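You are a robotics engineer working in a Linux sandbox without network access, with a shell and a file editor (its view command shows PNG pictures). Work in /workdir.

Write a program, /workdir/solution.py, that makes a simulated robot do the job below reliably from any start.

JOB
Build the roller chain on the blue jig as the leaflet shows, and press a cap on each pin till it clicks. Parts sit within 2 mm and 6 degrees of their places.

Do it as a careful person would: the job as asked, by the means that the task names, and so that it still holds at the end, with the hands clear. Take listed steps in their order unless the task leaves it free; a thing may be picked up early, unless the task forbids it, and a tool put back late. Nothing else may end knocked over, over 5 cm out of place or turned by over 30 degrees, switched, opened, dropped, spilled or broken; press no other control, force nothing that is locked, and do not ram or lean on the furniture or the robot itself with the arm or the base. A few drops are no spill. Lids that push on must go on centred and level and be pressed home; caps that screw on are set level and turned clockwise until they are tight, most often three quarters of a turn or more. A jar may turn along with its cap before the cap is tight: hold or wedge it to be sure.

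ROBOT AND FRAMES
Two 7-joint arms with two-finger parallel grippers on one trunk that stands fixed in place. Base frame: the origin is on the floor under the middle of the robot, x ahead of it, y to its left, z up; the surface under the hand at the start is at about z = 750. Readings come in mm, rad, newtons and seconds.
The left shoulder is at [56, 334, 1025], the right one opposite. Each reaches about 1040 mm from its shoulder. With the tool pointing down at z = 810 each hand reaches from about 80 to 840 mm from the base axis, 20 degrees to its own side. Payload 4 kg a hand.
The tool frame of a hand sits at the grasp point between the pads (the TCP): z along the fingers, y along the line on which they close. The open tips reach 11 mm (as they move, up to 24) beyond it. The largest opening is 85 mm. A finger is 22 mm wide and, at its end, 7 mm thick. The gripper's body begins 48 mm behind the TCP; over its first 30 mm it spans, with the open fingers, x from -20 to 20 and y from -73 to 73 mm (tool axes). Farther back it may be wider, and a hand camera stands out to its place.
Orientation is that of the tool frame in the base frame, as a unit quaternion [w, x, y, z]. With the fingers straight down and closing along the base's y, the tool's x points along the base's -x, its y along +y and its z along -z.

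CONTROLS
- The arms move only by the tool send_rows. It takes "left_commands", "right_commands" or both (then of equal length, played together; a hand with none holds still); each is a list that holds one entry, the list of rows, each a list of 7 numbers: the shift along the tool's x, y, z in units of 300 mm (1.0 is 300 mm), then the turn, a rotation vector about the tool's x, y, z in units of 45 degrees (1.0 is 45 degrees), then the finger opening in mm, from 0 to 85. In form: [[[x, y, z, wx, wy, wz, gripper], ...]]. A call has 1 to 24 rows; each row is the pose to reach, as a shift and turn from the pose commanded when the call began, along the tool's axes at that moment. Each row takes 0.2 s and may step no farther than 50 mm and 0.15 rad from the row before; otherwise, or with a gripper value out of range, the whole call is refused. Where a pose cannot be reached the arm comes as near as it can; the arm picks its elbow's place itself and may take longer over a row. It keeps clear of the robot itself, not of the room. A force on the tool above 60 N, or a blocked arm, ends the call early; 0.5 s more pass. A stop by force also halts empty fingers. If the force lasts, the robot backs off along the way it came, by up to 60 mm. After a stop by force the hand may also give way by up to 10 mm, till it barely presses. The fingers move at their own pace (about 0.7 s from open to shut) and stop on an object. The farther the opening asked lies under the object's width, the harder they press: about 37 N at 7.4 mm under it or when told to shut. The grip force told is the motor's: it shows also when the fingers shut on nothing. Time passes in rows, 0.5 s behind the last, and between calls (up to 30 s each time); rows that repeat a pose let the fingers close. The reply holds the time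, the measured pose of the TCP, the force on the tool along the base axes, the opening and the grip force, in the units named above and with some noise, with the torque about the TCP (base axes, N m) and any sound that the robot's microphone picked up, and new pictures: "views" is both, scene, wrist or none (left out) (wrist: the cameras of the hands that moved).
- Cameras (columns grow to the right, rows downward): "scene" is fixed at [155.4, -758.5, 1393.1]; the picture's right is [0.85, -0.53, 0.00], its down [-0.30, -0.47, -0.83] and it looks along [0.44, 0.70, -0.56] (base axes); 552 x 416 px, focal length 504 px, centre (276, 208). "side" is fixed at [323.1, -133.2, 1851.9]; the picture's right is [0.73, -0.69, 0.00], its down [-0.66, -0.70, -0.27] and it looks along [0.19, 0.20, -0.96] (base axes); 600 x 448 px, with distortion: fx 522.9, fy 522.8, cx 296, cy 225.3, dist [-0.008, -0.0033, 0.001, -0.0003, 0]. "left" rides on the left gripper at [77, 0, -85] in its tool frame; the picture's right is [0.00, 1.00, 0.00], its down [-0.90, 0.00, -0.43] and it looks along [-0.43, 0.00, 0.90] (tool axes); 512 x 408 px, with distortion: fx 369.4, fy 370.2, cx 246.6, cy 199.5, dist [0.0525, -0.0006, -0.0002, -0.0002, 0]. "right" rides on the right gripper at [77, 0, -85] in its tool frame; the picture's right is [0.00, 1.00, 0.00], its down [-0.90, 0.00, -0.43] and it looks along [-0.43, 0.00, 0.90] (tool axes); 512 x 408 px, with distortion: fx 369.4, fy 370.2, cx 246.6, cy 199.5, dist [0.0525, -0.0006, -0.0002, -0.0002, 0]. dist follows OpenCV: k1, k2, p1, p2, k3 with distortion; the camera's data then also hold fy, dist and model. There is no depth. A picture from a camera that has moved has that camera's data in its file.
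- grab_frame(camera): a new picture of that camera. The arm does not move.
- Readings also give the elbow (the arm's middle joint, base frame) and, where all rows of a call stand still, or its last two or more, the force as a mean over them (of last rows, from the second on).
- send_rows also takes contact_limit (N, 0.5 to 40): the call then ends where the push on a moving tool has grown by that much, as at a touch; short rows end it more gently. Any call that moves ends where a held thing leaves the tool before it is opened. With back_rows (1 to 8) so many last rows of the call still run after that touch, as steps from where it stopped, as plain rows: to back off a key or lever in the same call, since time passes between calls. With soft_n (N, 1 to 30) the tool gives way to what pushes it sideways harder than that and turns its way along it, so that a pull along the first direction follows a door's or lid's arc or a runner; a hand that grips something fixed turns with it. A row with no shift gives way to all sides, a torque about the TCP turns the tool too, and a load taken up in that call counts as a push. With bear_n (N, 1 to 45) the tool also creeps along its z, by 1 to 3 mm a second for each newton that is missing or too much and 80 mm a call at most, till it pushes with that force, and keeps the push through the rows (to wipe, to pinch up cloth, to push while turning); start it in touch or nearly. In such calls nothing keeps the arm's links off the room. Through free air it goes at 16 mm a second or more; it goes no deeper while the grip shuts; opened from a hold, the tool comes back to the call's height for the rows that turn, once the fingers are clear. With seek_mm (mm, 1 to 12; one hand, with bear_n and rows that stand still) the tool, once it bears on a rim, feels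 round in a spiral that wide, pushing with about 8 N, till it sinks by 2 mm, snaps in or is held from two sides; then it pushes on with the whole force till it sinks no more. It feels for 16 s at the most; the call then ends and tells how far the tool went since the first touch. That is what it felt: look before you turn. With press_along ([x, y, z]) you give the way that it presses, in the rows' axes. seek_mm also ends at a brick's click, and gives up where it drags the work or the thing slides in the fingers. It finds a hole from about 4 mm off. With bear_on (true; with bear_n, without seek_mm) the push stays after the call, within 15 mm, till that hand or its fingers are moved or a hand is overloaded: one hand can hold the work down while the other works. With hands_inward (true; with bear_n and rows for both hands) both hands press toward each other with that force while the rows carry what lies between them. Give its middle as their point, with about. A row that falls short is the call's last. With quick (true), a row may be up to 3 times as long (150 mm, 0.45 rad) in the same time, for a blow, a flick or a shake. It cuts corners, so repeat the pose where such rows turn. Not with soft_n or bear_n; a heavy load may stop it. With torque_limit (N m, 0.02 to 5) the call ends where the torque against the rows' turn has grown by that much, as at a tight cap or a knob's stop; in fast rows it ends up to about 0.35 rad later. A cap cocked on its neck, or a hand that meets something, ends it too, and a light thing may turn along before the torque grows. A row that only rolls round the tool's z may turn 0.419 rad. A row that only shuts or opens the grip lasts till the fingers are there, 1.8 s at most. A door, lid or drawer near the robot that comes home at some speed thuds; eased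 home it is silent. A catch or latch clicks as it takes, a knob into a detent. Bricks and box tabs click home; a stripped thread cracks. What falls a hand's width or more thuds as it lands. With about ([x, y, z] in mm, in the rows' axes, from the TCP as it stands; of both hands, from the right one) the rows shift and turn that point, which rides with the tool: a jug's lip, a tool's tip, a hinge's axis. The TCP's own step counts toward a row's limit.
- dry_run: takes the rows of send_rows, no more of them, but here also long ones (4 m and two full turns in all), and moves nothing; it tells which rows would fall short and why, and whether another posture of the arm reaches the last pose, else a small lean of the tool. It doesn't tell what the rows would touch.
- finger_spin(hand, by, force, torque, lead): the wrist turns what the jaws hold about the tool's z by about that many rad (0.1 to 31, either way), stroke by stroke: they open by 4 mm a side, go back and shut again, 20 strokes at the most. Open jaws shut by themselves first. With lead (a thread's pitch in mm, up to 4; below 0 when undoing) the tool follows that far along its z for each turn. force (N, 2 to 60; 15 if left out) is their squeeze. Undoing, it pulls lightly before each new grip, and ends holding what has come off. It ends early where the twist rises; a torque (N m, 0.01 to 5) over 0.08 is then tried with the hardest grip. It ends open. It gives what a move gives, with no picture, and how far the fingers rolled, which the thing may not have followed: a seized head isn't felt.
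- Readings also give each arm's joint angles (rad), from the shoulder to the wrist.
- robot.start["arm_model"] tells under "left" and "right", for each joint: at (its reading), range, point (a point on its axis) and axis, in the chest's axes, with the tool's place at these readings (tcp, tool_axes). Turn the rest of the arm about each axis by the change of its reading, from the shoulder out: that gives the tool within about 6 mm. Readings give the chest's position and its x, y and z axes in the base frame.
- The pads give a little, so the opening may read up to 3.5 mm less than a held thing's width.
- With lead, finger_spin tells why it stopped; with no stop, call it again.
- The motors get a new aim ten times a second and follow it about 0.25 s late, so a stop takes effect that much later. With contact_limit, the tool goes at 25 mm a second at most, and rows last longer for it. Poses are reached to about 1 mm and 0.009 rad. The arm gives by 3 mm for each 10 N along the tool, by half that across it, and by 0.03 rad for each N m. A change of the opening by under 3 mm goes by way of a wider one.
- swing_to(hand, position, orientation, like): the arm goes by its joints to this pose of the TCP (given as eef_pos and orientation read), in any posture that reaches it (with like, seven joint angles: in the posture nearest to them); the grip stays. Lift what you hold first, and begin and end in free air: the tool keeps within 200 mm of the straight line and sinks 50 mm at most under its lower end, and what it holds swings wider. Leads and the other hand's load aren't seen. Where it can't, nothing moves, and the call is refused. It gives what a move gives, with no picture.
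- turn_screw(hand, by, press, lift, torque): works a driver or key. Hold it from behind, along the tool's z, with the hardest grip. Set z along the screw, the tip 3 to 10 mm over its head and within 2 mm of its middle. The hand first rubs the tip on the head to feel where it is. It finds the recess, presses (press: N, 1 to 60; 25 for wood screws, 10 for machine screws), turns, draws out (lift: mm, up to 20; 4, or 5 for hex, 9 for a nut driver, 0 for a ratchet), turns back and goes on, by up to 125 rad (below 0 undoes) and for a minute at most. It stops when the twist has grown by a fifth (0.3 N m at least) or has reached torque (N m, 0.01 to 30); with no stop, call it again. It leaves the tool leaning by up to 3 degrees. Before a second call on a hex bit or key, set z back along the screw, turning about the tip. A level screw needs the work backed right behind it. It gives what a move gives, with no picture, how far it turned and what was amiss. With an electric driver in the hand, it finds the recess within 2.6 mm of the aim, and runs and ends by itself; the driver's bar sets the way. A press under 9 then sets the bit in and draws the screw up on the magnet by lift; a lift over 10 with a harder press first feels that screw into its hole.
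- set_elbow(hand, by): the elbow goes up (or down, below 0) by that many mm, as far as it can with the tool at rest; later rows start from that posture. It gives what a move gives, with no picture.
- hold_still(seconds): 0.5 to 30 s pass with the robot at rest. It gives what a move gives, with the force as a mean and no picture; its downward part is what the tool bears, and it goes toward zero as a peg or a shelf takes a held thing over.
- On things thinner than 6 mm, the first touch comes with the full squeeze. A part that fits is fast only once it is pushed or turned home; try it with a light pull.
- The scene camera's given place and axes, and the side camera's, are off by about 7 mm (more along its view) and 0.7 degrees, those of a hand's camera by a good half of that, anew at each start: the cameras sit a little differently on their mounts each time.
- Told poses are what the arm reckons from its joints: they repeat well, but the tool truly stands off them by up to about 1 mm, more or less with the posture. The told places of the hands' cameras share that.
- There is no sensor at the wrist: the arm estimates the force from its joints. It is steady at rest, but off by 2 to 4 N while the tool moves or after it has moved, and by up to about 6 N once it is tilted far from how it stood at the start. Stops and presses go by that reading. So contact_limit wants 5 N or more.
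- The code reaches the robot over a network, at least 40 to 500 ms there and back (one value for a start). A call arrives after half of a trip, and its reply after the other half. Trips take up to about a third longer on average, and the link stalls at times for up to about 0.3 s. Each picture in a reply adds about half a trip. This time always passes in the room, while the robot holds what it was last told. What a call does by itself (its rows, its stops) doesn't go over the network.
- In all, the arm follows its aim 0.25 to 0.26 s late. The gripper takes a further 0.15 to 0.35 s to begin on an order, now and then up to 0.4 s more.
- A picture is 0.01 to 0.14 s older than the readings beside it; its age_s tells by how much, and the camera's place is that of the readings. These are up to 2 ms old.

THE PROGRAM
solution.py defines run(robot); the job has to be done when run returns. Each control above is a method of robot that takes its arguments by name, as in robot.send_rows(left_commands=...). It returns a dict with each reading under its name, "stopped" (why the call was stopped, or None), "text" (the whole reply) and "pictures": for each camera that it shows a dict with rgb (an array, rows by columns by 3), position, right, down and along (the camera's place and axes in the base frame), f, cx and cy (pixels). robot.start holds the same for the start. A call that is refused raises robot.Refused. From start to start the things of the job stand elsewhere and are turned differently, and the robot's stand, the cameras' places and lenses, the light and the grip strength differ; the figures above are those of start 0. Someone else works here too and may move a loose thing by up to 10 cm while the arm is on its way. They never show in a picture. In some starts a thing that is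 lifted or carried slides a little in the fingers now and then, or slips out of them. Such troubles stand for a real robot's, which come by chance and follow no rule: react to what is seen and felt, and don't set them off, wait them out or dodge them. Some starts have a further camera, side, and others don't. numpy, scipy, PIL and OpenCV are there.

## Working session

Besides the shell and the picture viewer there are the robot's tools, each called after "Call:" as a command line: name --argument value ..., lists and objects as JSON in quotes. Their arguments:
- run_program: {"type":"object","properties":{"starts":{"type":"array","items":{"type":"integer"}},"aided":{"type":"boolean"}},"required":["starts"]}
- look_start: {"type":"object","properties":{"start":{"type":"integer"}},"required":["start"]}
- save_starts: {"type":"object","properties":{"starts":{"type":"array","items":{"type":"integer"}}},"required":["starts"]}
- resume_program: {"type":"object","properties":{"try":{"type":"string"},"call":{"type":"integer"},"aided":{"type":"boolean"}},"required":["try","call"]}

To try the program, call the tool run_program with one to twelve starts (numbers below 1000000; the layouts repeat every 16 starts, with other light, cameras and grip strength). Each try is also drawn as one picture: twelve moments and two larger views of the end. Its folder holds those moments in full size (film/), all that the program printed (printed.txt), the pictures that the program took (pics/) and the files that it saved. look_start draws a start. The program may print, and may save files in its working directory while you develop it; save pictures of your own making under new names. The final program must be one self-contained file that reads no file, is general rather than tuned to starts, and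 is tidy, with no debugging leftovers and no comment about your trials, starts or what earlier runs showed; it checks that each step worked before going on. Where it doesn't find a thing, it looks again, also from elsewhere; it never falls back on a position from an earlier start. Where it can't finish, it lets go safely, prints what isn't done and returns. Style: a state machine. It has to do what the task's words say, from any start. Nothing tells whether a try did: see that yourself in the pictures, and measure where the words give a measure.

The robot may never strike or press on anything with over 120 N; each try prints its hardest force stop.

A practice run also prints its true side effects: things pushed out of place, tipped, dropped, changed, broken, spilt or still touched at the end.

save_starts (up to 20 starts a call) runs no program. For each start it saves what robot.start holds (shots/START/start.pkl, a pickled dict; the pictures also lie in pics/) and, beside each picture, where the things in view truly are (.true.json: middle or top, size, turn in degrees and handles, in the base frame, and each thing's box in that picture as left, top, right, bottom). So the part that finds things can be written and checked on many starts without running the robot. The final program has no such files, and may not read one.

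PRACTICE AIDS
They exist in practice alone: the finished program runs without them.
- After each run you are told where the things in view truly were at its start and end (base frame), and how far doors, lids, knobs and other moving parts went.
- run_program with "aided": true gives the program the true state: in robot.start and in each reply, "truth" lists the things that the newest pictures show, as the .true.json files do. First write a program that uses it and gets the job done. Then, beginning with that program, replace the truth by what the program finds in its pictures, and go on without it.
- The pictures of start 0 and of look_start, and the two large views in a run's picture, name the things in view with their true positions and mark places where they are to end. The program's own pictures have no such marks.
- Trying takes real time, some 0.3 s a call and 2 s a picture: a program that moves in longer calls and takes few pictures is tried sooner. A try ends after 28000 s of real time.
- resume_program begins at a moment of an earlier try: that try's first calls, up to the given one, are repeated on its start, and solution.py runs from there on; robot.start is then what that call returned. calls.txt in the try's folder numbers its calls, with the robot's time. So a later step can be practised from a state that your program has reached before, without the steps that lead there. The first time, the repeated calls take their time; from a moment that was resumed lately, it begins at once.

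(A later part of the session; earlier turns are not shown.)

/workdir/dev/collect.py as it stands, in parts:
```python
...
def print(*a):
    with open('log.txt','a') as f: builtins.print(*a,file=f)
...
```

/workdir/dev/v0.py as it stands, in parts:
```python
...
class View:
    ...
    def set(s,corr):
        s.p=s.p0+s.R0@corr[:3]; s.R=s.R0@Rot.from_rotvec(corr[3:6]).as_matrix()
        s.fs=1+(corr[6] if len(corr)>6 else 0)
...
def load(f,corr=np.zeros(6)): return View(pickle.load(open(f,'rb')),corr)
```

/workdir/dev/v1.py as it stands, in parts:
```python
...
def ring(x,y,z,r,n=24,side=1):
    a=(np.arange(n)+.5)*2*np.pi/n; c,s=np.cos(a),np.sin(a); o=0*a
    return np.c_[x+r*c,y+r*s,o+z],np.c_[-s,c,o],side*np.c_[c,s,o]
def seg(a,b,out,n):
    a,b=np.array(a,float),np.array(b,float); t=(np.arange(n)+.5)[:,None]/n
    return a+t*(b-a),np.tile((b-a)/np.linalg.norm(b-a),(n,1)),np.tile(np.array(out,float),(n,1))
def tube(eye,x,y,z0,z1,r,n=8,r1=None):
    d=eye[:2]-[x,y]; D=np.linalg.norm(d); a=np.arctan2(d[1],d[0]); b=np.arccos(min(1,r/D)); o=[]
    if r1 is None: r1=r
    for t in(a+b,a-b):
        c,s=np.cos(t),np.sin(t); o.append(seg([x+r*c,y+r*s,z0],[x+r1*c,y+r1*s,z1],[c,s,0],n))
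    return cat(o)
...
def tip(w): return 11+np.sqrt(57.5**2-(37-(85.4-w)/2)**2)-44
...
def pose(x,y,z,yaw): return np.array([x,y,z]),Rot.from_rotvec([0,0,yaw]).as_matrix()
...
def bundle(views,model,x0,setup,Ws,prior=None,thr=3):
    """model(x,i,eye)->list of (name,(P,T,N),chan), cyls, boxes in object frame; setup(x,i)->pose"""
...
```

```bash
cd /workdir; grep -h -E 'TOUCH|skip|^jig' runs/007*/log.txt | cut -c1-100 | tr '\n' ';'; grep -h 'out of reach' runs/007*/log.txt | cut -c1-400
```

```text
jig [590.04  -86.454] [-0.015  1.   ];jig [637.158 -91.724] [-0.014  1.   ];TOUCH jig right [ 616.7 -189.5  785.7];jig [539.552 -90.339] [-0.004  1.   ];TOUCH jig right [ 518.4 -188.3  785.9];jig [583.    -42.772] [-0.002  1.   ];TOUCH jig left [560.2  55.8 785.6];TOUCH jig right [ 560.4 -140.5  785.9];jig [541.569   8.79 ] [-0.002  1.   ];TOUCH jig left [519.2 107.  786.1];TOUCH jig right [519.  -89.8 786. ];jig [588.47    4.282] [0.005 1.   ];TOUCH jig left [567.3 102.5 786.2];TOUCH jig right [564.4 -93.8 785.3];jig [533.477 -41.942] [0. 1.];TOUCH jig left [511.7  56.  785.6];TOUCH jig right [ 511.6 -139.5  785.7];jig [633.941   6.657] [0.006 1.   ];TOUCH jig right [611.3 -90.7 786.1];jig [583.545 -39.109] [-0.015  1.   ];TOUCH jig left [560.   58.8 785.7];TOUCH jig right [ 562.7 -136.6  786.2];jig [639.904 -41.746] [-0.032  0.999];TOUCH jig left [614.9  56.2 786. ];TOUCH jig right [ 620.4 -139.7  785.8];jig [636.421 -36.093] [-0.018  1.   ];TOUCH jig right [ 616.3 -134.5  786.6];jig [ 583.843 -137.401] [0.023 1.   ];TOUCH jig left [564.6 -39.5 786.1];TOUCH jig right [ 558.3 -234.9  785.8];t=21.3 left [411.9 436.2 946.3] [90.866  0.   ] err [0. 0. 0.] [0. 0. 0.] F [-0.3, -0.9, -0.1] op 85.1 gf 0.1 q [0.478, 1.34, 2.21, 1.937, -1.082, 2.047, -3.054] el [432.0, 155.0, 1115.9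] stop None ['left hand out of reach, approached as far as the arm can: row 1 (row 1: joint 6, 7 at its end (1 is at the shoulder); short by 8.0 mm and 0.0 rad)']
t=23.5 left [412.4 434.7 946.1] [180.   0.] err [0. 0. 0.] [0. 0. 0.] F [-0.5, -0.5, -0.3] op 30.1 gf 0.1 q [0.482, 1.342, 2.211, 1.937, -1.082, 2.049, -3.058] el [431.0, 153.0, 1116.2] stop None ['left hand out of reach, approached as far as the arm can: row 1 (row 1: joint 6, 7 at its end (1 is at the shoulder); short by 41.0 mm and 0.14 rad)']
```

```bash
cd /workdir; grep left runs/007_start10/log.txt | sed -e 's/err.*gf [0-9.]*//' | cut -c1-200; grep left runs/007_start9/log.txt | sed -e 's/err.*gf [0-9.]*//' | cut -c1-200 | head -8
```

```text
t=1.1 left [ 399.6  389.1 1049.1] [15.  0.]  q [0.965, 0.232, 1.403, 1.772, -0.236, 1.339, -2.916] el [127.1, 251.9, 1432.9] stop None 
t=3.6 left [ 620.7  390.7 1019.6] [15. 10.]  q [0.476, 0.677, 1.101, 1.302, -0.644, 1.342, -2.838] el [302.0, 215.2, 1348.9] stop None 
t=7.2 left [ 621.1  131.6 1019.9] [ 0. 10.]  q [0.876, 0.757, 1.101, 1.159, -0.668, 1.405, -3.067] el [254.0, 110.9, 1327.0] stop None 
t=10.5 left [ 401.1  130.1 1050.2] [0. 0.]  q [1.492, 0.538, 1.541, 1.628, -0.541, 1.51, -3.058] el [89.1, 111.0, 1382.9] stop None 
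t=15.3 left [399.9 469.4 950.6] [90.  0.]  q [0.456, 1.206, 2.08, 1.925, -1.026, 1.88, -3.058] el [421.0, 168.9, 1170.1] stop None 
t=18.3 left [399.9 469.3 950.7] [90.  0.]  q [0.456, 1.206, 2.08, 1.925, -1.026, 1.88, -3.058] el [421.0, 168.9, 1170.1] stop None 
t=21.3 left [411.9 436.2 946.3] [90.866  0.   ]  q [0.478, 1.34, 2.21, 1.937, -1.082, 2.047, -3.054] el [432.0, 155.0, 1115.9] stop None ['left hand out of reach, approached as far as the arm can: row
t=23.5 left [412.4 434.7 946.1] [180.   0.]  q [0.482, 1.342, 2.211, 1.937, -1.082, 2.049, -3.058] el [431.0, 153.0, 1116.2] stop None ['left hand out of reach, approached as far as the arm can: row 1
t=2.5 left [ 399.8  390.  1050.3] [15.  0.]  q [-0.199, 0.101, -0.023, 1.738, 0.002, 1.302, 3.054] el [100.1, 344.0, 1443.0] stop None 
t=5.3 left [ 619.2  390.6 1021.4] [15. 10.]  q [-0.091, 0.503, 0.002, 1.285, 0.035, 1.183, 2.958] el [260.9, 354.0, 1394.1] stop None 
t=8.3 left [ 620.2  131.9 1020.6] [ 0. 10.]  q [0.333, 0.592, -0.073, 1.136, 0.113, 1.257, 2.719] el [283.0, 257.8, 1374.2] stop None 
t=11.2 left [ 401.2  130.2 1049.8] [0. 0.]  q [0.386, 0.225, -0.18, 1.595, 0.042, 1.326, 2.571] el [148.1, 300.1, 1434.8] stop None 
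t=15.5 left [400.2 469.  950.4] [90.  0.]  q [-0.112, 0.257, 0.347, 1.906, -0.101, 1.0, 2.077] el [166.9, 348.0, 1431.1] stop None 
t=18.0 left [400.3 469.1 950.5] [90.  0.]  q [-0.112, 0.257, 0.347, 1.906, -0.101, 1.0, 2.077] el [166.9, 348.0, 1431.1] stop None 
t=21.9 left [585.5 -78.1 899.9] [88.694  0.   ]  q [0.707, 1.002, 0.159, 0.703, -0.134, 1.447, 0.988] el [334.2, 102.9, 1250.1] stop None 
t=25.7 left [585.4 -77.7 860. ] [180.   0.]  q [0.806, 1.042, 0.45, 0.792, -0.394, 1.372, -0.482] el [317.0, 71.0, 1233.8] stop None 
```

```bash
cd /workdir/dev; cat > m3.py <<'E'
from v1 import *
import sys
def rundir(s): return glob.glob(f'../runs/00[67]_start{s}')[0]
for s in (0,1,5,9):
  for h in ('left','right'):
    M=[]
    for f in sorted(glob.glob(rundir(s)+f'/*_{h}_*.pkl')):
        v=load(f); p,R=v.d[h+'_pose']; M.append(np.r_[(v.p0-p)@R,Rot.from_matrix(R.T@v.R0).as_rotvec()])
    print(s,h,np.mean(M,0),np.std(M,0).max().round(2),v.f,v.c,v.k[0],v.rgb.shape)
names='th rc tipc xw swell slope'.split(); d0=[7.5,4,0,11,0,0]
def arc(cx,cz,r,a0,a1,y,n):
    a=a0+(np.arange(n)+.5)/n*(a1-a0); c,s=np.cos(a),np.sin(a); o=0*a
    return np.c_[cx+r*c,o+y,cz+r*s],np.c_[-s,o,c],np.c_[c,o,s]
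DK=(-.6,-.6,-.6)
import v1
v1.finger_hide=lambda v,P: np.zeros(len(P),bool)
for s,h in ((0,'right'),(0,'left'),(3,'left'),(7,'right'),(14,'left')):
    fs=sorted(glob.glob(rundir(s)+f'/*_{h}_fing.pkl'))+sorted(glob.glob(rundir(s)+f'/*_{h}_survey.pkl'))+sorted(glob.glob(rundir(s)+f'/*_{h}_jig.pkl'))
    V=[load(f) for f in fs]; cur=[0]
    def model(x,eye):
        th,rc,tipc,xw,swell,slope=x[6:12]; w=V[cur[0]].d[h+'_opening']; z=tip(w)+tipc*(w-50)/35; g=[]
        for s in(-1,1):
            y=s*(w/2-swell)
            g.append(('far',seg([-xw,y+s*slope,z-22],[-xw,y,z-5],[-1,-s,0],12),DK))
            g.append(('bottom',seg([-6,y,z],[6,y,z],[0,-s,1],8),DK))
            g.append(('arc',arc(-xw+rc,z-rc,rc,np.pi/2,np.pi,y,6),DK))
            c,sn=np.cos(.65),np.sin(.65)
            g.append(('front',seg([xw-rc+rc*c,y+s*1,z-rc+rc*sn],[xw-rc+rc*c,y+s*6.5,z-rc+rc*sn],[c,0,sn],8),DK))
            g.append(('outer',seg([xw,s*(w/2+th+swell),z-11],[xw,s*(w/2+th+swell),z-4],[0,s,0],8),DK))
        return g,[],[]
    def setup(x,i):
        cur[0]=i; V[i].set(x[:6]); return V[i].d[h+'_pose']
    x=np.r_[0,0,8,0,0,0,d0]
    import io,contextlib
    with contextlib.redirect_stdout(io.StringIO()):
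        x,draw=bundle(V,model,x,setup,[30,20,12,6,4],lambda x:np.r_[(x[6:]-d0)*100,x[:3]/10,x[3:6]*1000],thr=10)
    x,draw=bundle(V,model,x,setup,[3,2,2],lambda x:np.r_[(x[6:]-d0)*[.1,.1,.1,100,.1,.1],x[:3]/10,x[3:6]*100],thr=10)
    print(s,h,x[:3],x[3:6]*1e3,dict(zip(names,np.round(x[6:],2).tolist())))
Image.fromarray(np.vstack([draw(0)[750:1200],draw(2)[750:1200]])).save('../pics/a.png')
E
python3 m3.py | grep -v 'n='
```

```text
0 left [ 76.993  -0.104 -84.172  -0.349  -0.349   1.542] 0.47 [369.4 370.2] [246.6 199.5] 0.0525 (408, 512, 3)
0 right [ 76.53    0.045 -83.996  -0.349  -0.348   1.542] 0.68 [369.4 370.2] [246.6 199.5] 0.0525 (408, 512, 3)
1 left [ 76.907   0.107 -83.986  -0.348  -0.35    1.542] 0.5 [369.4 370.2] [246.6 199.5] 0.0525 (408, 512, 3)
1 right [ 76.876   0.37  -83.455  -0.348  -0.348   1.542] 0.88 [369.4 370.2] [246.6 199.5] 0.0525 (408, 512, 3)
5 left [ 76.735  -0.01  -84.149  -0.348  -0.349   1.543] 0.27 [369.4 370.2] [246.6 199.5] 0.0525 (408, 512, 3)
5 right [ 76.959   0.27  -83.714  -0.349  -0.348   1.543] 0.78 [369.4 370.2] [246.6 199.5] 0.0525 (408, 512, 3)
9 left [ 76.835  -0.089 -84.07   -0.349  -0.349   1.542] 0.37 [369.4 370.2] [246.6 199.5] 0.0525 (408, 512, 3)
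9 right [ 76.689   0.167 -83.496  -0.349  -0.349   1.541] 0.96 [369.4 370.2] [246.6 199.5] 0.0525 (408, 512, 3)
per view [0.614 0.159 0.481 1.125 0.499 0.085 1.266 1.35  1.088]
0 right [ 1.978  0.052 13.602] [3.298 0.04  4.656] {'th': 5.75, 'rc': 5.31, 'tipc': 0.95, 'xw': 11.0, 'swell': 0.28, 'slope': 0.01}
per view [0.645 0.644 0.849 0.191 0.293 0.156 0.522 0.075 1.887]
0 left [-4.547  1.817  3.133] [ 2.227 -7.336 -4.802] {'th': 6.62, 'rc': 4.83, 'tipc': -0.2, 'xw': 11.0, 'swell': -0.06, 'slope': 0.02}
per view [0.258 0.579 0.107 0.389 0.198 0.099 0.957 0.331 0.679]
3 left [0.148 0.014 1.768] [ 1.86  -1.695  2.723] {'th': 5.7, 'rc': 5.5, 'tipc': 0.35, 'xw': 11.0, 'swell': 0.24, 'slope': -0.01}
per view [0.51  0.082 0.511 0.331 0.833 0.487 0.595 0.22  1.726]
7 right [-1.148 -0.916  4.368] [ 1.252 -2.522  6.299] {'th': 7.42, 'rc': 3.51, 'tipc': -0.51, 'xw': 11.0, 'swell': -0.34, 'slope': 0.02}
per view [0.202 0.238 0.139 0.585 0.389 0.185 0.232 0.537 0.788]
14 left [ 4.055 -2.3   -1.02 ] [-2.91   2.625 -4.692] {'th': 6.39, 'rc': 4.96, 'tipc': -0.1, 'xw': 11.0, 'swell': 0.08, 'slope': 0.04}
```

```bash
cd /workdir/dev; cat > m4.py <<'E'
from v1 import *
def rundir(s): return glob.glob(f'../runs/00[67]_start{s}')[0]
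for s,h in ((1,'right'),(5,'right')):
    for f in sorted(glob.glob(rundir(s)+f'/*_{h}_*.pkl')):
        v=load(f); p,R=v.d[h+'_pose']; print(s,f.split('/')[-1][:-4],((v.p0-p)@R).round(1),Rot.from_matrix(R.T@v.R0).as_rotvec().round(3),v.d['age_s'],p)
E
python3 m4.py
```

```text
1 001_right_survey [ 76.6  -0.6 -83.6] [-0.35  -0.35   1.543] 0.026 [ 400.2 -130.2 1050. ]
1 003_right_survey [ 76.6  -1.  -83.7] [-0.351 -0.349  1.541] 0.019 [ 619.7 -130.4 1019.8]
1 005_right_survey [ 76.4  -0.8 -83.3] [-0.353 -0.349  1.542] 0.032 [ 619.9 -388.8 1020.1]
1 007_right_survey [ 76.2  -1.2 -83.5] [-0.351 -0.348  1.542] 0.035 [ 400.2 -388.4 1050.3]
1 009_right_fing [ 76.2   0.6 -83.2] [-0.351 -0.348  1.543] 0.022 [ 399.3 -470.   950.5]
1 011_right_fing [ 75.8   0.6 -83.4] [-0.348 -0.346  1.543] 0.026 [ 399.3 -469.9  950.5]
1 023_right_jig [ 75.5  -0.1 -84.6] [-0.352 -0.341  1.543] 0.018 [ 638.5 -150.7  897.1]
1 024_right_jig [ 77.2   0.9 -83.4] [-0.347 -0.349  1.542] 0.041 [ 638.2 -151.3  858.2]
1 025_right_jig [ 77.8  -0.8 -83.4] [-0.348 -0.351  1.537] 0.03 [ 638.5 -151.1  858.2]
1 026_right_low [ 77.6  -0.1 -82.3] [-0.348 -0.351  1.541] 0.014 [ 616.7 -189.3  794.1]
1 027_right_touch [ 77.4  -0.3 -83.5] [-0.348 -0.351  1.541] 0.025 [ 617.3 -189.6  786. ]
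1 028_right_cap [ 77.5   1.4 -83.1] [-0.349 -0.347  1.548] 0.03 [ 509.3 -524.7  861.8]
1 029_right_plate [ 76.4   1.3 -83.8] [-0.343 -0.348  1.543] 0.04 [ 625.7 -469.2  860.8]
1 030_right_cap [ 77.1   0.3 -84.2] [-0.345 -0.345  1.54 ] 0.036 [ 718.  -450.9  860.3]
1 031_right_plate [ 77.6   1.1 -82.9] [-0.346 -0.351  1.54 ] 0.042 [ 631.  -415.9  861.2]
1 032_right_plate [ 77.2   0.8 -83.4] [-0.344 -0.351  1.54 ] 0.042 [ 637.3 -363.   860.3]
1 033_right_plate [ 77.2   1.3 -83. ] [-0.345 -0.35   1.543] 0.038 [ 643.6 -308.6  860.6]
1 034_right_cap [ 77.2   1.  -83.6] [-0.346 -0.345  1.543] 0.041 [ 771.1 -280.6  860.7]
1 035_right_cap [ 77.2   1.3 -83.3] [-0.348 -0.352  1.543] 0.045 [ 491.3 -230.5  860.1]
1 036_right_pin [ 76.8   1.7 -83.8] [-0.346 -0.346  1.543] 0.033 [ 715.5 -123.4  859.5]
5 001_right_survey [ 76.2  -0.4 -84. ] [-0.348 -0.349  1.544] 0.048 [ 399.8 -129.6 1049.8]
5 003_right_survey [ 76.1  -0.4 -83.6] [-0.348 -0.351  1.542] 0.046 [ 619.8 -130.2 1019.9]
5 005_right_survey [ 76.4   0.3 -83.6] [-0.35  -0.35   1.541] 0.039 [ 620.  -390.6 1019.7]
5 007_right_survey [ 75.8  -0.5 -83.8] [-0.35  -0.35   1.543] 0.048 [ 399.8 -389.4 1049.4]
5 009_right_fing [ 76.5   0.5 -84.1] [-0.351 -0.349  1.541] 0.039 [ 400.3 -469.5  949.2]
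5 011_right_fing [ 76.3   0.8 -83.8] [-0.349 -0.35   1.543] 0.036 [ 400.2 -469.4  949.6]
5 021_right_jig [ 76.8   0.  -84. ] [-0.348 -0.347  1.542] 0.048 [633.6 -53.8 899.4]
5 022_right_jig [ 77.5   0.9 -83.4] [-0.348 -0.348  1.545] 0.046 [633.7 -53.  859.7]
5 023_right_jig [ 77.2  -0.9 -83.8] [-0.348 -0.348  1.541] 0.021 [633.9 -53.3 859.9]
5 024_right_low [ 77.2  -0.6 -83.7] [-0.347 -0.349  1.544] 0.047 [611.1 -90.8 795.6]
5 025_right_touch [ 77.2  -0.9 -84.2] [-0.346 -0.347  1.544] 0.022 [611.3 -90.7 786.1]
5 026_right_plate [ 77.1   1.7 -83.9] [-0.35  -0.348  1.548] 0.034 [ 572.1 -418.   860.2]
5 027_right_plate [ 77.4   0.6 -83.8] [-0.348 -0.348  1.543] 0.049 [ 564.1 -364.3  860.7]
5 028_right_plate [ 77.6   0.9 -83.7] [-0.347 -0.348  1.544] 0.047 [ 556.1 -310.5  860.2]
5 029_right_cap [ 77.7   1.1 -83.4] [-0.348 -0.345  1.544] 0.044 [ 720.4 -307.5  860.4]
5 030_right_cap [ 77.5   0.7 -84.3] [-0.347 -0.349  1.544] 0.026 [ 732.6 -262.5  859.8]
5 031_right_plate [ 77.6   0.7 -83.4] [-0.351 -0.349  1.543] 0.039 [ 548.4 -257.1  860.5]
5 032_right_cap [ 76.9   0.4 -83.6] [-0.348 -0.347  1.544] 0.036 [ 761.  -121.4  859.7]
5 033_right_link [ 77.5  -1.  -83.6] [-0.35  -0.349  1.54 ] 0.025 [531.1 -21.6 860.1]
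5 034_right_link [ 76.6   1.4 -82.8] [-0.347 -0.346  1.545] 0.048 [771.5 -20.5 860.5]
```

```bash
cd /workdir/dev; cat > m5.py <<'E'
from v1 import *
import io,contextlib
def rundir(s): return glob.glob(f'../runs/00[67]_start{s}')[0]
fs=sorted(glob.glob('../runs/003_start0/00[4-6]*.pkl'))+sorted(glob.glob('../runs/004_start0/00*.pkl'))+sorted(glob.glob('../runs/004_start0/01[01]*.pkl'))+[f for f in sorted(glob.glob('../runs/006_start0/*right*.pkl')) if f.split('_')[-1][:3] in('jig','low','tou') or '003_r' in f or '001_r' in f]
V=[load(f) for f in fs]
BL=(-1,0,1); DK=(-.7,-.5,-.3)
def model(x,eye):
    L,Wd,Lb,Wb,H,pitch,colr,colz,postr,postz,spr,bx,by,bz,br=167.27,35.11,167.4,35.41,10.08,50.8,11.14,9.25,5.83,27.98,2.29,155.38,24.35,3.43,4.51; g=[]
    for s in(-1,1):
        near=s*eye[1]>35
        g.append(('longnear' if near else 'longfar',seg([-160,s*(Wb if near else Wd),-H*near],[160,s*(Wb if near else Wd),-H*near],[0,s,0],60),DK if near else BL))
        near=s*eye[0]>167
        if not near: g.append(('endfar',seg([s*L,-30,0],[s*L,30,0],[s,0,0],16),BL))
        g.append(('collar',ring(s*2.5*pitch,0,colz,colr,32),(1,0,-1)))
        g.append(('postcone',ring(s*2.5*pitch,0,postz,postr,24),(1,0,-1)))
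        for t in(-1,1): g.append(('bolt',ring(s*bx,t*by,bz,br,12),(1,0,-1)))
    for k in(-1.5,-.5,.5,1.5): g.append(('spike',tube(eye,k*pitch,0,2,13,spr,6),(-.5,-.5,-.7)))
    return g,[(s*127,0,0,29,5.3) for s in(-1,1)],[]
D=np.array([v.p0-(v.d['right_pose'][0]+v.d['right_pose'][1]@[77,0,-85]) for v in V])
print('cam told - tcp*mount (base)'); print(D.T.round(1))
for a in (0,1,2,-1):
    def setup(x,i):
        V[i].set(x[:6]); V[i].p=V[i].p-a*D[i]+x[10+3*i:13+3*i]
        return pose(x[6],x[7],x[8],x[9])
    x=np.r_[1,-1,10,0,.004,0,639,11.5,759,1.573,np.zeros(3*len(V))]
    with contextlib.redirect_stdout(io.StringIO()):
        x,draw=bundle(V,model,x,setup,[6,4,3,2,2],lambda x:np.r_[x[:3]/10,x[10:]*.3])
    print(a,x[:3],x[3:6]*1e3,x[6:10],'rms',x[10:].reshape(-1,3).std(0)); print(x[10:].reshape(-1,3).T.round(1))
E
python3 m5.py
```

```text
cam told - tcp*mount (base)
[[-0.3 -0.5 -0.5 -0.1 -0.8 -0.7 -0.5 -0.8 -0.1 -1.7 -0.6 -0.8 -0.9 -0.6 -0.5 -0.4 -0.2 -1.1 -1.1 -0.7 -0.4 -0.7]
 [-0.2 -0.2  0.1 -0.6 -0.1 -0.1 -0.6 -0.5 -0.  -0.5 -0.4  0.3 -0.5 -0.1 -0.5 -0.5 -0.3 -1.5 -0.4 -0.4 -0.3  0.1]
 [-0.8 -2.2 -1.4 -1.6 -1.6 -1.1 -0.8 -1.3 -0.5 -1.4 -1.3 -1.2 -1.2 -1.6 -1.1 -1.1 -1.4 -0.7 -1.2 -0.4 -1.4 -0.7]]
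0 [ 0.91  -0.99  10.504] [1.852 4.049 0.031] [638.995  11.44  758.616   1.573] rms [0.676 0.771 1.131]
[[-0.4 -0.2 -0.2 -0.3  0.1  0.2 -0.1  0.1  0.2 -0.4  0.1 -0.1  0.4  1.2  0.9 -2.6  0.1  0.3  0.5  0.1 -0.1  0.3]
 [ 1.3  1.4 -0.4 -0.5 -0.5 -0.9 -0.7 -0.9 -0.6 -0.5 -0.1  0.1  0.2  0.7  1.7 -0.9 -1.  -0.1  0.6  0.8  0.2  0.1]
 [ 1.5  0.3 -0.4 -0.4 -0.3 -0.6 -0.7 -0.7 -0.5 -1.   0.8  0.8  0.7  0.8 -0.6  2.8  2.4 -0.6 -0.  -1.1 -1.4 -1.7]]
1 [ 0.93  -1.019 11.203] [1.824 4.04  0.18 ] [639.819  11.779 759.178   1.573] rms [0.681 0.811 1.098]
[[-0.1 -0.2 -0.2  0.1 -0.2  0.2  0.   0.2  0.3 -1.3 -0.  -0.3  0.3  1.   0.8 -2.4  0.3 -0.   0.5  0.2  0.4  0.4]
 [ 1.4  1.5  0.1 -0.7 -0.4 -0.9 -0.7 -0.8 -0.1 -0.6 -0.1  0.6  0.3  1.1  1.4 -1.1 -1.  -1.   0.5  0.4 -0.1  0.2]
 [ 1.9 -0.7 -0.5 -0.7 -0.7 -0.5 -0.3 -0.8 -0.  -1.2  0.7  0.7  0.7  0.3 -0.7  2.9  2.2 -0.1 -0.1 -0.2 -1.6 -1.1]]
2 [ 0.989 -0.66  11.158] [1.784 4.11  0.114] [640.518  12.13  760.525   1.573] rms [0.698 0.931 1.165]
[[-0.  -0.4 -0.3  0.4 -0.5  0.1  0.1  0.   0.7 -0.8 -0.3 -0.5 -0.1  0.9  0.8 -2.3  0.6 -0.5  0.4  0.4  0.7  0.5]
 [ 1.5  1.5  0.5 -1.  -0.4 -1.  -0.7 -0.6  0.2 -0.2 -0.1  1.1  0.4  1.4  1.1 -1.4 -1.  -1.8  0.6  0.  -0.4  0.3]
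 [ 2.2 -1.7 -0.7 -1.1 -1.2 -0.5 -0.  -0.9  0.5 -0.3  0.6  0.6  0.6 -0.3 -0.7  2.8  1.9  0.3 -0.1  0.6 -1.8 -0.7]]
-1 [ 0.881 -0.959  9.804] [ 1.885  4.115 -0.125] [638.171  11.104 758.055   1.573] rms [0.781 0.848 1.292]
[[-0.6 -0.2 -0.3 -0.8  0.3  0.2 -0.3  0.1  0.   0.5  0.2  0.1  0.6  1.5  0.9 -2.7 -0.1  0.7  0.5 -0.1 -0.5  0.1]
 [ 1.1  1.2 -0.8 -0.2 -0.6 -0.9 -0.6 -1.1 -1.  -0.3 -0.1 -0.3  0.1  0.3  2.  -0.7 -1.1  0.7  0.6  1.1  0.4 -0. ]
 [ 1.1  1.3 -0.2 -0.   0.2 -0.7 -1.  -0.6 -1.  -0.9  0.9  0.8  0.7  1.3 -0.6  2.7  2.6 -1.1 -0.  -1.9 -1.3 -2.2]]
```

```bash
cd /workdir && ls -la . dev runs && cat dev/v0.py dev/v1.py
```

```text
.:
total 40
drwxr-xr-x  7 agent agent 4096 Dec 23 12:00 .
drwxr-xr-x 22 root  root  4096 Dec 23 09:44 ..
drwxr-xr-x  2 agent agent 4096 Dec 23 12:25 dev
drwxr-xr-x  2 agent agent 4096 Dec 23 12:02 pics
drwxr-xr-x 25 agent agent 4096 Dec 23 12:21 runs
drwxr-xr-x 18 agent agent 4096 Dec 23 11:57 shots
-rw-r--r--  1 agent agent 6105 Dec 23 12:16 solution.py
drwxr-xr-x  3 agent agent 4096 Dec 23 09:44 start0
-rw-r--r--  1 agent agent  750 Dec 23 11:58 tr.py

dev:
total 64
drwxr-xr-x 2 agent agent 4096 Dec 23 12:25 .
drwxr-xr-x 7 agent agent 4096 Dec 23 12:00 ..
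-rw-r--r-- 1 agent agent 2430 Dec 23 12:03 base0.py
-rw-r--r-- 1 agent agent 6105 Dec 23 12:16 collect.py
-rw-r--r-- 1 agent agent  184 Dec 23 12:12 corr0.npy
-rw-r--r-- 1 agent agent  620 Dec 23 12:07 crop.py
-rw-r--r-- 1 agent agent  345 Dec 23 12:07 m1.py
-rw-r--r-- 1 agent agent 2377 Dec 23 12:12 m2.py
-rw-r--r-- 1 agent agent 2215 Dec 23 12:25 m3.py
-rw-r--r-- 1 agent agent  331 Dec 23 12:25 m4.py
-rw-r--r-- 1 agent agent 1921 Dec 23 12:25 m5.py
-rw-r--r-- 1 agent agent  655 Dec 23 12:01 mont.py
-rw-r--r-- 1 agent agent 1349 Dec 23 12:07 v0.py
-rw-r--r-- 1 agent agent 5708 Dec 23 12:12 v1.py

runs:
total 100
drwxr-xr-x 25 agent agent 4096 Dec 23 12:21 .
drwxr-xr-x  7 agent agent 4096 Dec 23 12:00 ..
drwxr-xr-x  3 agent agent 4096 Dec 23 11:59 002_start1
drwxr-xr-x  4 agent agent 4096 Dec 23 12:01 003_start0
drwxr-xr-x  4 agent agent 4096 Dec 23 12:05 004_start0
drwxr-xr-x  4 agent agent 4096 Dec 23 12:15 005_start0
drwxr-xr-x  4 agent agent 4096 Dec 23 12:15 005_start1
drwxr-xr-x  4 agent agent 4096 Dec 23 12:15 005_start2
drwxr-xr-x  4 agent agent 4096 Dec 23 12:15 005_start3
drwxr-xr-x  4 agent agent 4096 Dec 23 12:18 006_start0
drwxr-xr-x  4 agent agent 4096 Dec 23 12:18 006_start1
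drwxr-xr-x  4 agent agent 4096 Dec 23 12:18 006_start2
drwxr-xr-x  4 agent agent 4096 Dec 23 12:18 006_start3
drwxr-xr-x  4 agent agent 4096 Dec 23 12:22 007_start10
drwxr-xr-x  4 agent agent 4096 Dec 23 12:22 007_start11
drwxr-xr-x  4 agent agent 4096 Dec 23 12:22 007_start12
drwxr-xr-x  4 agent agent 4096 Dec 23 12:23 007_start13
drwxr-xr-x  4 agent agent 4096 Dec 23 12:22 007_start14
drwxr-xr-x  4 agent agent 4096 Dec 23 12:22 007_start15
drwxr-xr-x  4 agent agent 4096 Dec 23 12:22 007_start4
drwxr-xr-x  4 agent agent 4096 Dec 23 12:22 007_start5
drwxr-xr-x  4 agent agent 4096 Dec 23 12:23 007_start6
drwxr-xr-x  4 agent agent 4096 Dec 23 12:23 007_start7
drwxr-xr-x  4 agent agent 4096 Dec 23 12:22 007_start8
drwxr-xr-x  4 agent agent 4096 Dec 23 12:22 007_start9
import numpy as np, pickle, glob, cv2
from scipy.spatial.transform import Rotation as Rot
from scipy import ndimage as ndi
from scipy.optimize import least_squares
from PIL import Image
np.set_printoptions(suppress=True,precision=3,linewidth=200)
class View:
    def __init__(s,d,corr=np.zeros(6)):
        s.d=d; s.rgb=d['rgb']; s.p0=np.array(d['position'],float)
        M=np.array([d['right'],d['down'],d['along']],float).T
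        u,_,vt=np.linalg.svd(M); s.R0=u@vt
        s.f=np.array([d['f'],d.get('fy',d['f'])]); s.c=np.array([d['cx'],d['cy']]); s.k=np.array(d.get('dist',np.zeros(5)),float)
        s.set(corr)
    def set(s,corr):
        s.p=s.p0+s.R0@corr[:3]; s.R=s.R0@Rot.from_rotvec(corr[3:6]).as_matrix()
        s.fs=1+(corr[6] if len(corr)>6 else 0)
    def proj(s,P):
        Q=(np.asarray(P,float)-s.p)@s.R; x=Q[...,0]/Q[...,2]; y=Q[...,1]/Q[...,2]; r=x*x+y*y; k=s.k
        g=1+k[0]*r+k[1]*r*r+k[4]*r**3
        return np.stack([x*g+2*k[2]*x*y+k[3]*(r+2*x*x),y*g+k[2]*(r+2*y*y)+2*k[3]*x*y],-1)*s.f*s.fs+s.c
    def rect(s,x0,x1,y0,y1,z,res):
        X,Y=np.meshgrid(np.arange(x0,x1,res),np.arange(y0,y1,res),indexing='ij')
        uv=s.proj(np.stack([X,Y,0*X+z],-1)).astype(np.float32)
        return cv2.remap(s.rgb,uv[...,0],uv[...,1],cv2.INTER_CUBIC)
def load(f,corr=np.zeros(6)): return View(pickle.load(open(f,'rb')),corr)
from v0 import *
def ring(x,y,z,r,n=24,side=1):
    a=(np.arange(n)+.5)*2*np.pi/n; c,s=np.cos(a),np.sin(a); o=0*a
    return np.c_[x+r*c,y+r*s,o+z],np.c_[-s,c,o],side*np.c_[c,s,o]
def seg(a,b,out,n):
    a,b=np.array(a,float),np.array(b,float); t=(np.arange(n)+.5)[:,None]/n
    return a+t*(b-a),np.tile((b-a)/np.linalg.norm(b-a),(n,1)),np.tile(np.array(out,float),(n,1))
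def tube(eye,x,y,z0,z1,r,n=8,r1=None):
    d=eye[:2]-[x,y]; D=np.linalg.norm(d); a=np.arctan2(d[1],d[0]); b=np.arccos(min(1,r/D)); o=[]
    if r1 is None: r1=r
    for t in(a+b,a-b):
        c,s=np.cos(t),np.sin(t); o.append(seg([x+r*c,y+r*s,z0],[x+r1*c,y+r1*s,z1],[c,s,0],n))
    return cat(o)
def cat(l): return tuple(np.concatenate(k) for k in zip(*l))
def blocked(P,eye,cyls=(),boxes=()):
    D=eye-P; hit=np.zeros(len(P),bool); D=np.where(abs(D)<1e-9,1e-9,D)
    for x,y,z0,z1,r in cyls:
        q=P[:,:2]-[x,y]; a=(D[:,:2]**2).sum(1); b=(q*D[:,:2]).sum(1); disc=b*b-a*((q*q).sum(1)-r*r); s=np.sqrt(np.maximum(disc,0))
        ta,tb=(z0-P[:,2])/D[:,2],(z1-P[:,2])/D[:,2]
        lo=np.maximum(np.maximum((-b-s)/a,np.minimum(ta,tb)),0); hi=np.minimum(np.minimum((-b+s)/a,np.maximum(ta,tb)),1)
        hit|=(disc>0)&(lo<hi)
    for l,h in boxes:
        ta,tb=(np.array(l)-P)/D,(np.array(h)-P)/D
        hit|=np.maximum(np.minimum(ta,tb).max(1),0)<np.minimum(np.maximum(ta,tb).min(1),1)
    return hit
def feat(v):
    if not hasattr(v,'F'): v.F=cv2.GaussianBlur(v.rgb.astype(np.float32),(0,0),0.7)
    return v.F
def sample(img,uv):
    sh=uv.shape[:-1]; u=uv.reshape(-1,2)
    return np.stack([ndi.map_coordinates(img[...,c],[u[:,1],u[:,0]],order=1,mode='nearest') for c in range(img.shape[2])],-1).reshape(*sh,-1)
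def image_edges(v,P,T,N):
    uv=v.proj(P); t=v.proj(P+.1*T)-uv; t/=np.linalg.norm(t,axis=1)[:,None]+1e-12
    n=np.c_[t[:,1],-t[:,0]]; n*=np.where(((v.proj(P+.1*N)-uv)*n).sum(1)<0,-1,1)[:,None]
    return uv,t,n
def search(v,uv,t,n,W,chan=None):
    s=np.arange(-W-1,W+1.01,.5)
    pts=uv[:,None,None]+s[None,:,None,None]*n[:,None,None]+np.array([-1.,0,1])[None,None,:,None]*t[:,None,None]
    pr=sample(feat(v),pts).mean(2); g=pr[:,2:]-pr[:,:-2]; s=s[1:-1]
    m=np.linalg.norm(g,axis=2) if chan is None else -(g@np.array(chan,float))
    pk=(m[:,1:-1]>=m[:,:-2])&(m[:,1:-1]>m[:,2:])
    sc=np.where(pk,m[:,1:-1]*np.exp(-.5*(s[1:-1]/W)**2),-1); i=sc.argmax(1)+1; k=np.arange(len(uv))
    a,b,c=m[k,i-1],m[k,i],m[k,i+1]
    off=s[i]+.25*(a-c)/np.minimum(a-2*b+c,-1e-6)
    return off,np.where(sc.max(1)>0,b,0)
def tip(w): return 11+np.sqrt(57.5**2-(37-(85.4-w)/2)**2)-44
def finger_hide(v,P):
    h=v.d['cam'] if 'cam' in v.d else 'right'; p,R=v.d[h+'_pose']; w=v.d[h+'_opening']/2; z=tip(2*w); bx=[]
    for s in(-1,1):
        for x,y0,y1,z0,z1 in((13,-2,10,-40,2),(16,0,16,-60,-10),(22,0,40,-80,-25)):
            ys=sorted([s*(w+y0),s*(w+y1)]); bx.append(([-x,ys[0],z+z0],[x,ys[1],z+z1]))
    return blocked((P-p)@R,(v.p-p)@R,boxes=bx)
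def pose(x,y,z,yaw): return np.array([x,y,z]),Rot.from_rotvec([0,0,yaw]).as_matrix()
def inside(v,uv,m=5): return (uv[:,0]>m)&(uv[:,1]>m)&(uv[:,0]<v.rgb.shape[1]-m)&(uv[:,1]<v.rgb.shape[0]-m)
def bundle(views,model,x0,setup,Ws,prior=None,thr=3):
    """model(x,i,eye)->list of (name,(P,T,N),chan), cyls, boxes in object frame; setup(x,i)->pose"""
    x=np.array(x0,float)
    eyes={}
    def pts(x,i):
        p,R=setup(x,i); v=views[i]; eye=eyes.setdefault(i,(v.p-p)@R)
        groups,cyls,boxes=model(x,eye); return groups,cyls,boxes,p,R,eye
    for W in Ws:
        obs=[]; eyes.clear()
        for i,v in enumerate(views):
            groups,cyls,boxes,p,R,eye=pts(x,i); o=[]
            for name,(P,T,N),chan in groups:
                e=(eye-P)/np.linalg.norm(eye-P,axis=1)[:,None]
                ok=~blocked(P+.3*N+.3*e,eye,cyls,boxes); Pw=P@R.T+p
                ok&=~finger_hide(v,Pw)&(((Pw-v.p)@v.R)[:,2]>30)
                uv,t,n=image_edges(v,Pw,T@R.T,N@R.T); ok&=inside(v,uv)
                off,m=search(v,uv,t,n,W,chan); ok&=m>thr
                o.append((ok,uv+off[:,None]*n,n,m/(m+8),np.array([name]*len(P))))
            obs.append(cat(o))
        def res(x,split=False):
            r=[]
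            for i,v in enumerate(views):
                groups,_,_,p,R,_=pts(x,i); ok,q,n,w,_=obs[i]
                P=np.concatenate([g[1][0] for g in groups])[ok]
                r.append(((q[ok]-v.proj(P@R.T+p))*n[ok]).sum(1)*(1 if split else w[ok]))
            if split: return r
            if prior is not None: r.append(prior(x))
            return np.concatenate(r)
        nd=sum(len(k) for k in res(x,True)); r0=res(x); J=np.stack([(res(x+1e-5*e)-r0)/1e-5 for e in np.eye(len(x))],1); dx=0*x
        for it in range(12):
            r=r0+J@dx; w=np.ones(len(r)); w[:nd]=1/(1+(r[:nd]/max(.25,W/8))**2)
            dx=-np.linalg.solve((J.T*w)@J+1e-9*np.eye(len(x)),(J.T*w)@r0)
        x=x+dx
    r=res(x,True); names=np.concatenate([o[4][o[0]] for o in obs]); ra=np.concatenate(r)
    print('per view',np.array([np.median(abs(k)) if len(k) else 0 for k in r]))
    for nm in dict.fromkeys(names): k=ra[names==nm]; print(f'  {nm}: n={len(k)} med {np.median(k):.2f} mad {np.median(abs(k)):.2f}')
    def draw(i,S=3,box=None):
        groups,_,_,p,R,_=pts(x,i); v=views[i]; ok,q,n,w,_=obs[i]
        im=cv2.resize((255*(v.rgb/255.)**.7).astype(np.uint8),None,fx=S,fy=S,interpolation=cv2.INTER_CUBIC)
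        P=np.concatenate([g[1][0] for g in groups])[ok]; uv=(v.proj(P@R.T+p)+.5)*S-.5
        for a in uv: cv2.circle(im,(int(a[0]*8),int(a[1]*8)),10,(0,255,0),-1,cv2.LINE_AA,3)
        if box:
            c=np.clip(uv.mean(0).astype(int),box,[im.shape[1]-box,im.shape[0]-box]); im=im[c[1]-box:c[1]+box,c[0]-box:c[0]+box]
        return im
    return x,draw
```

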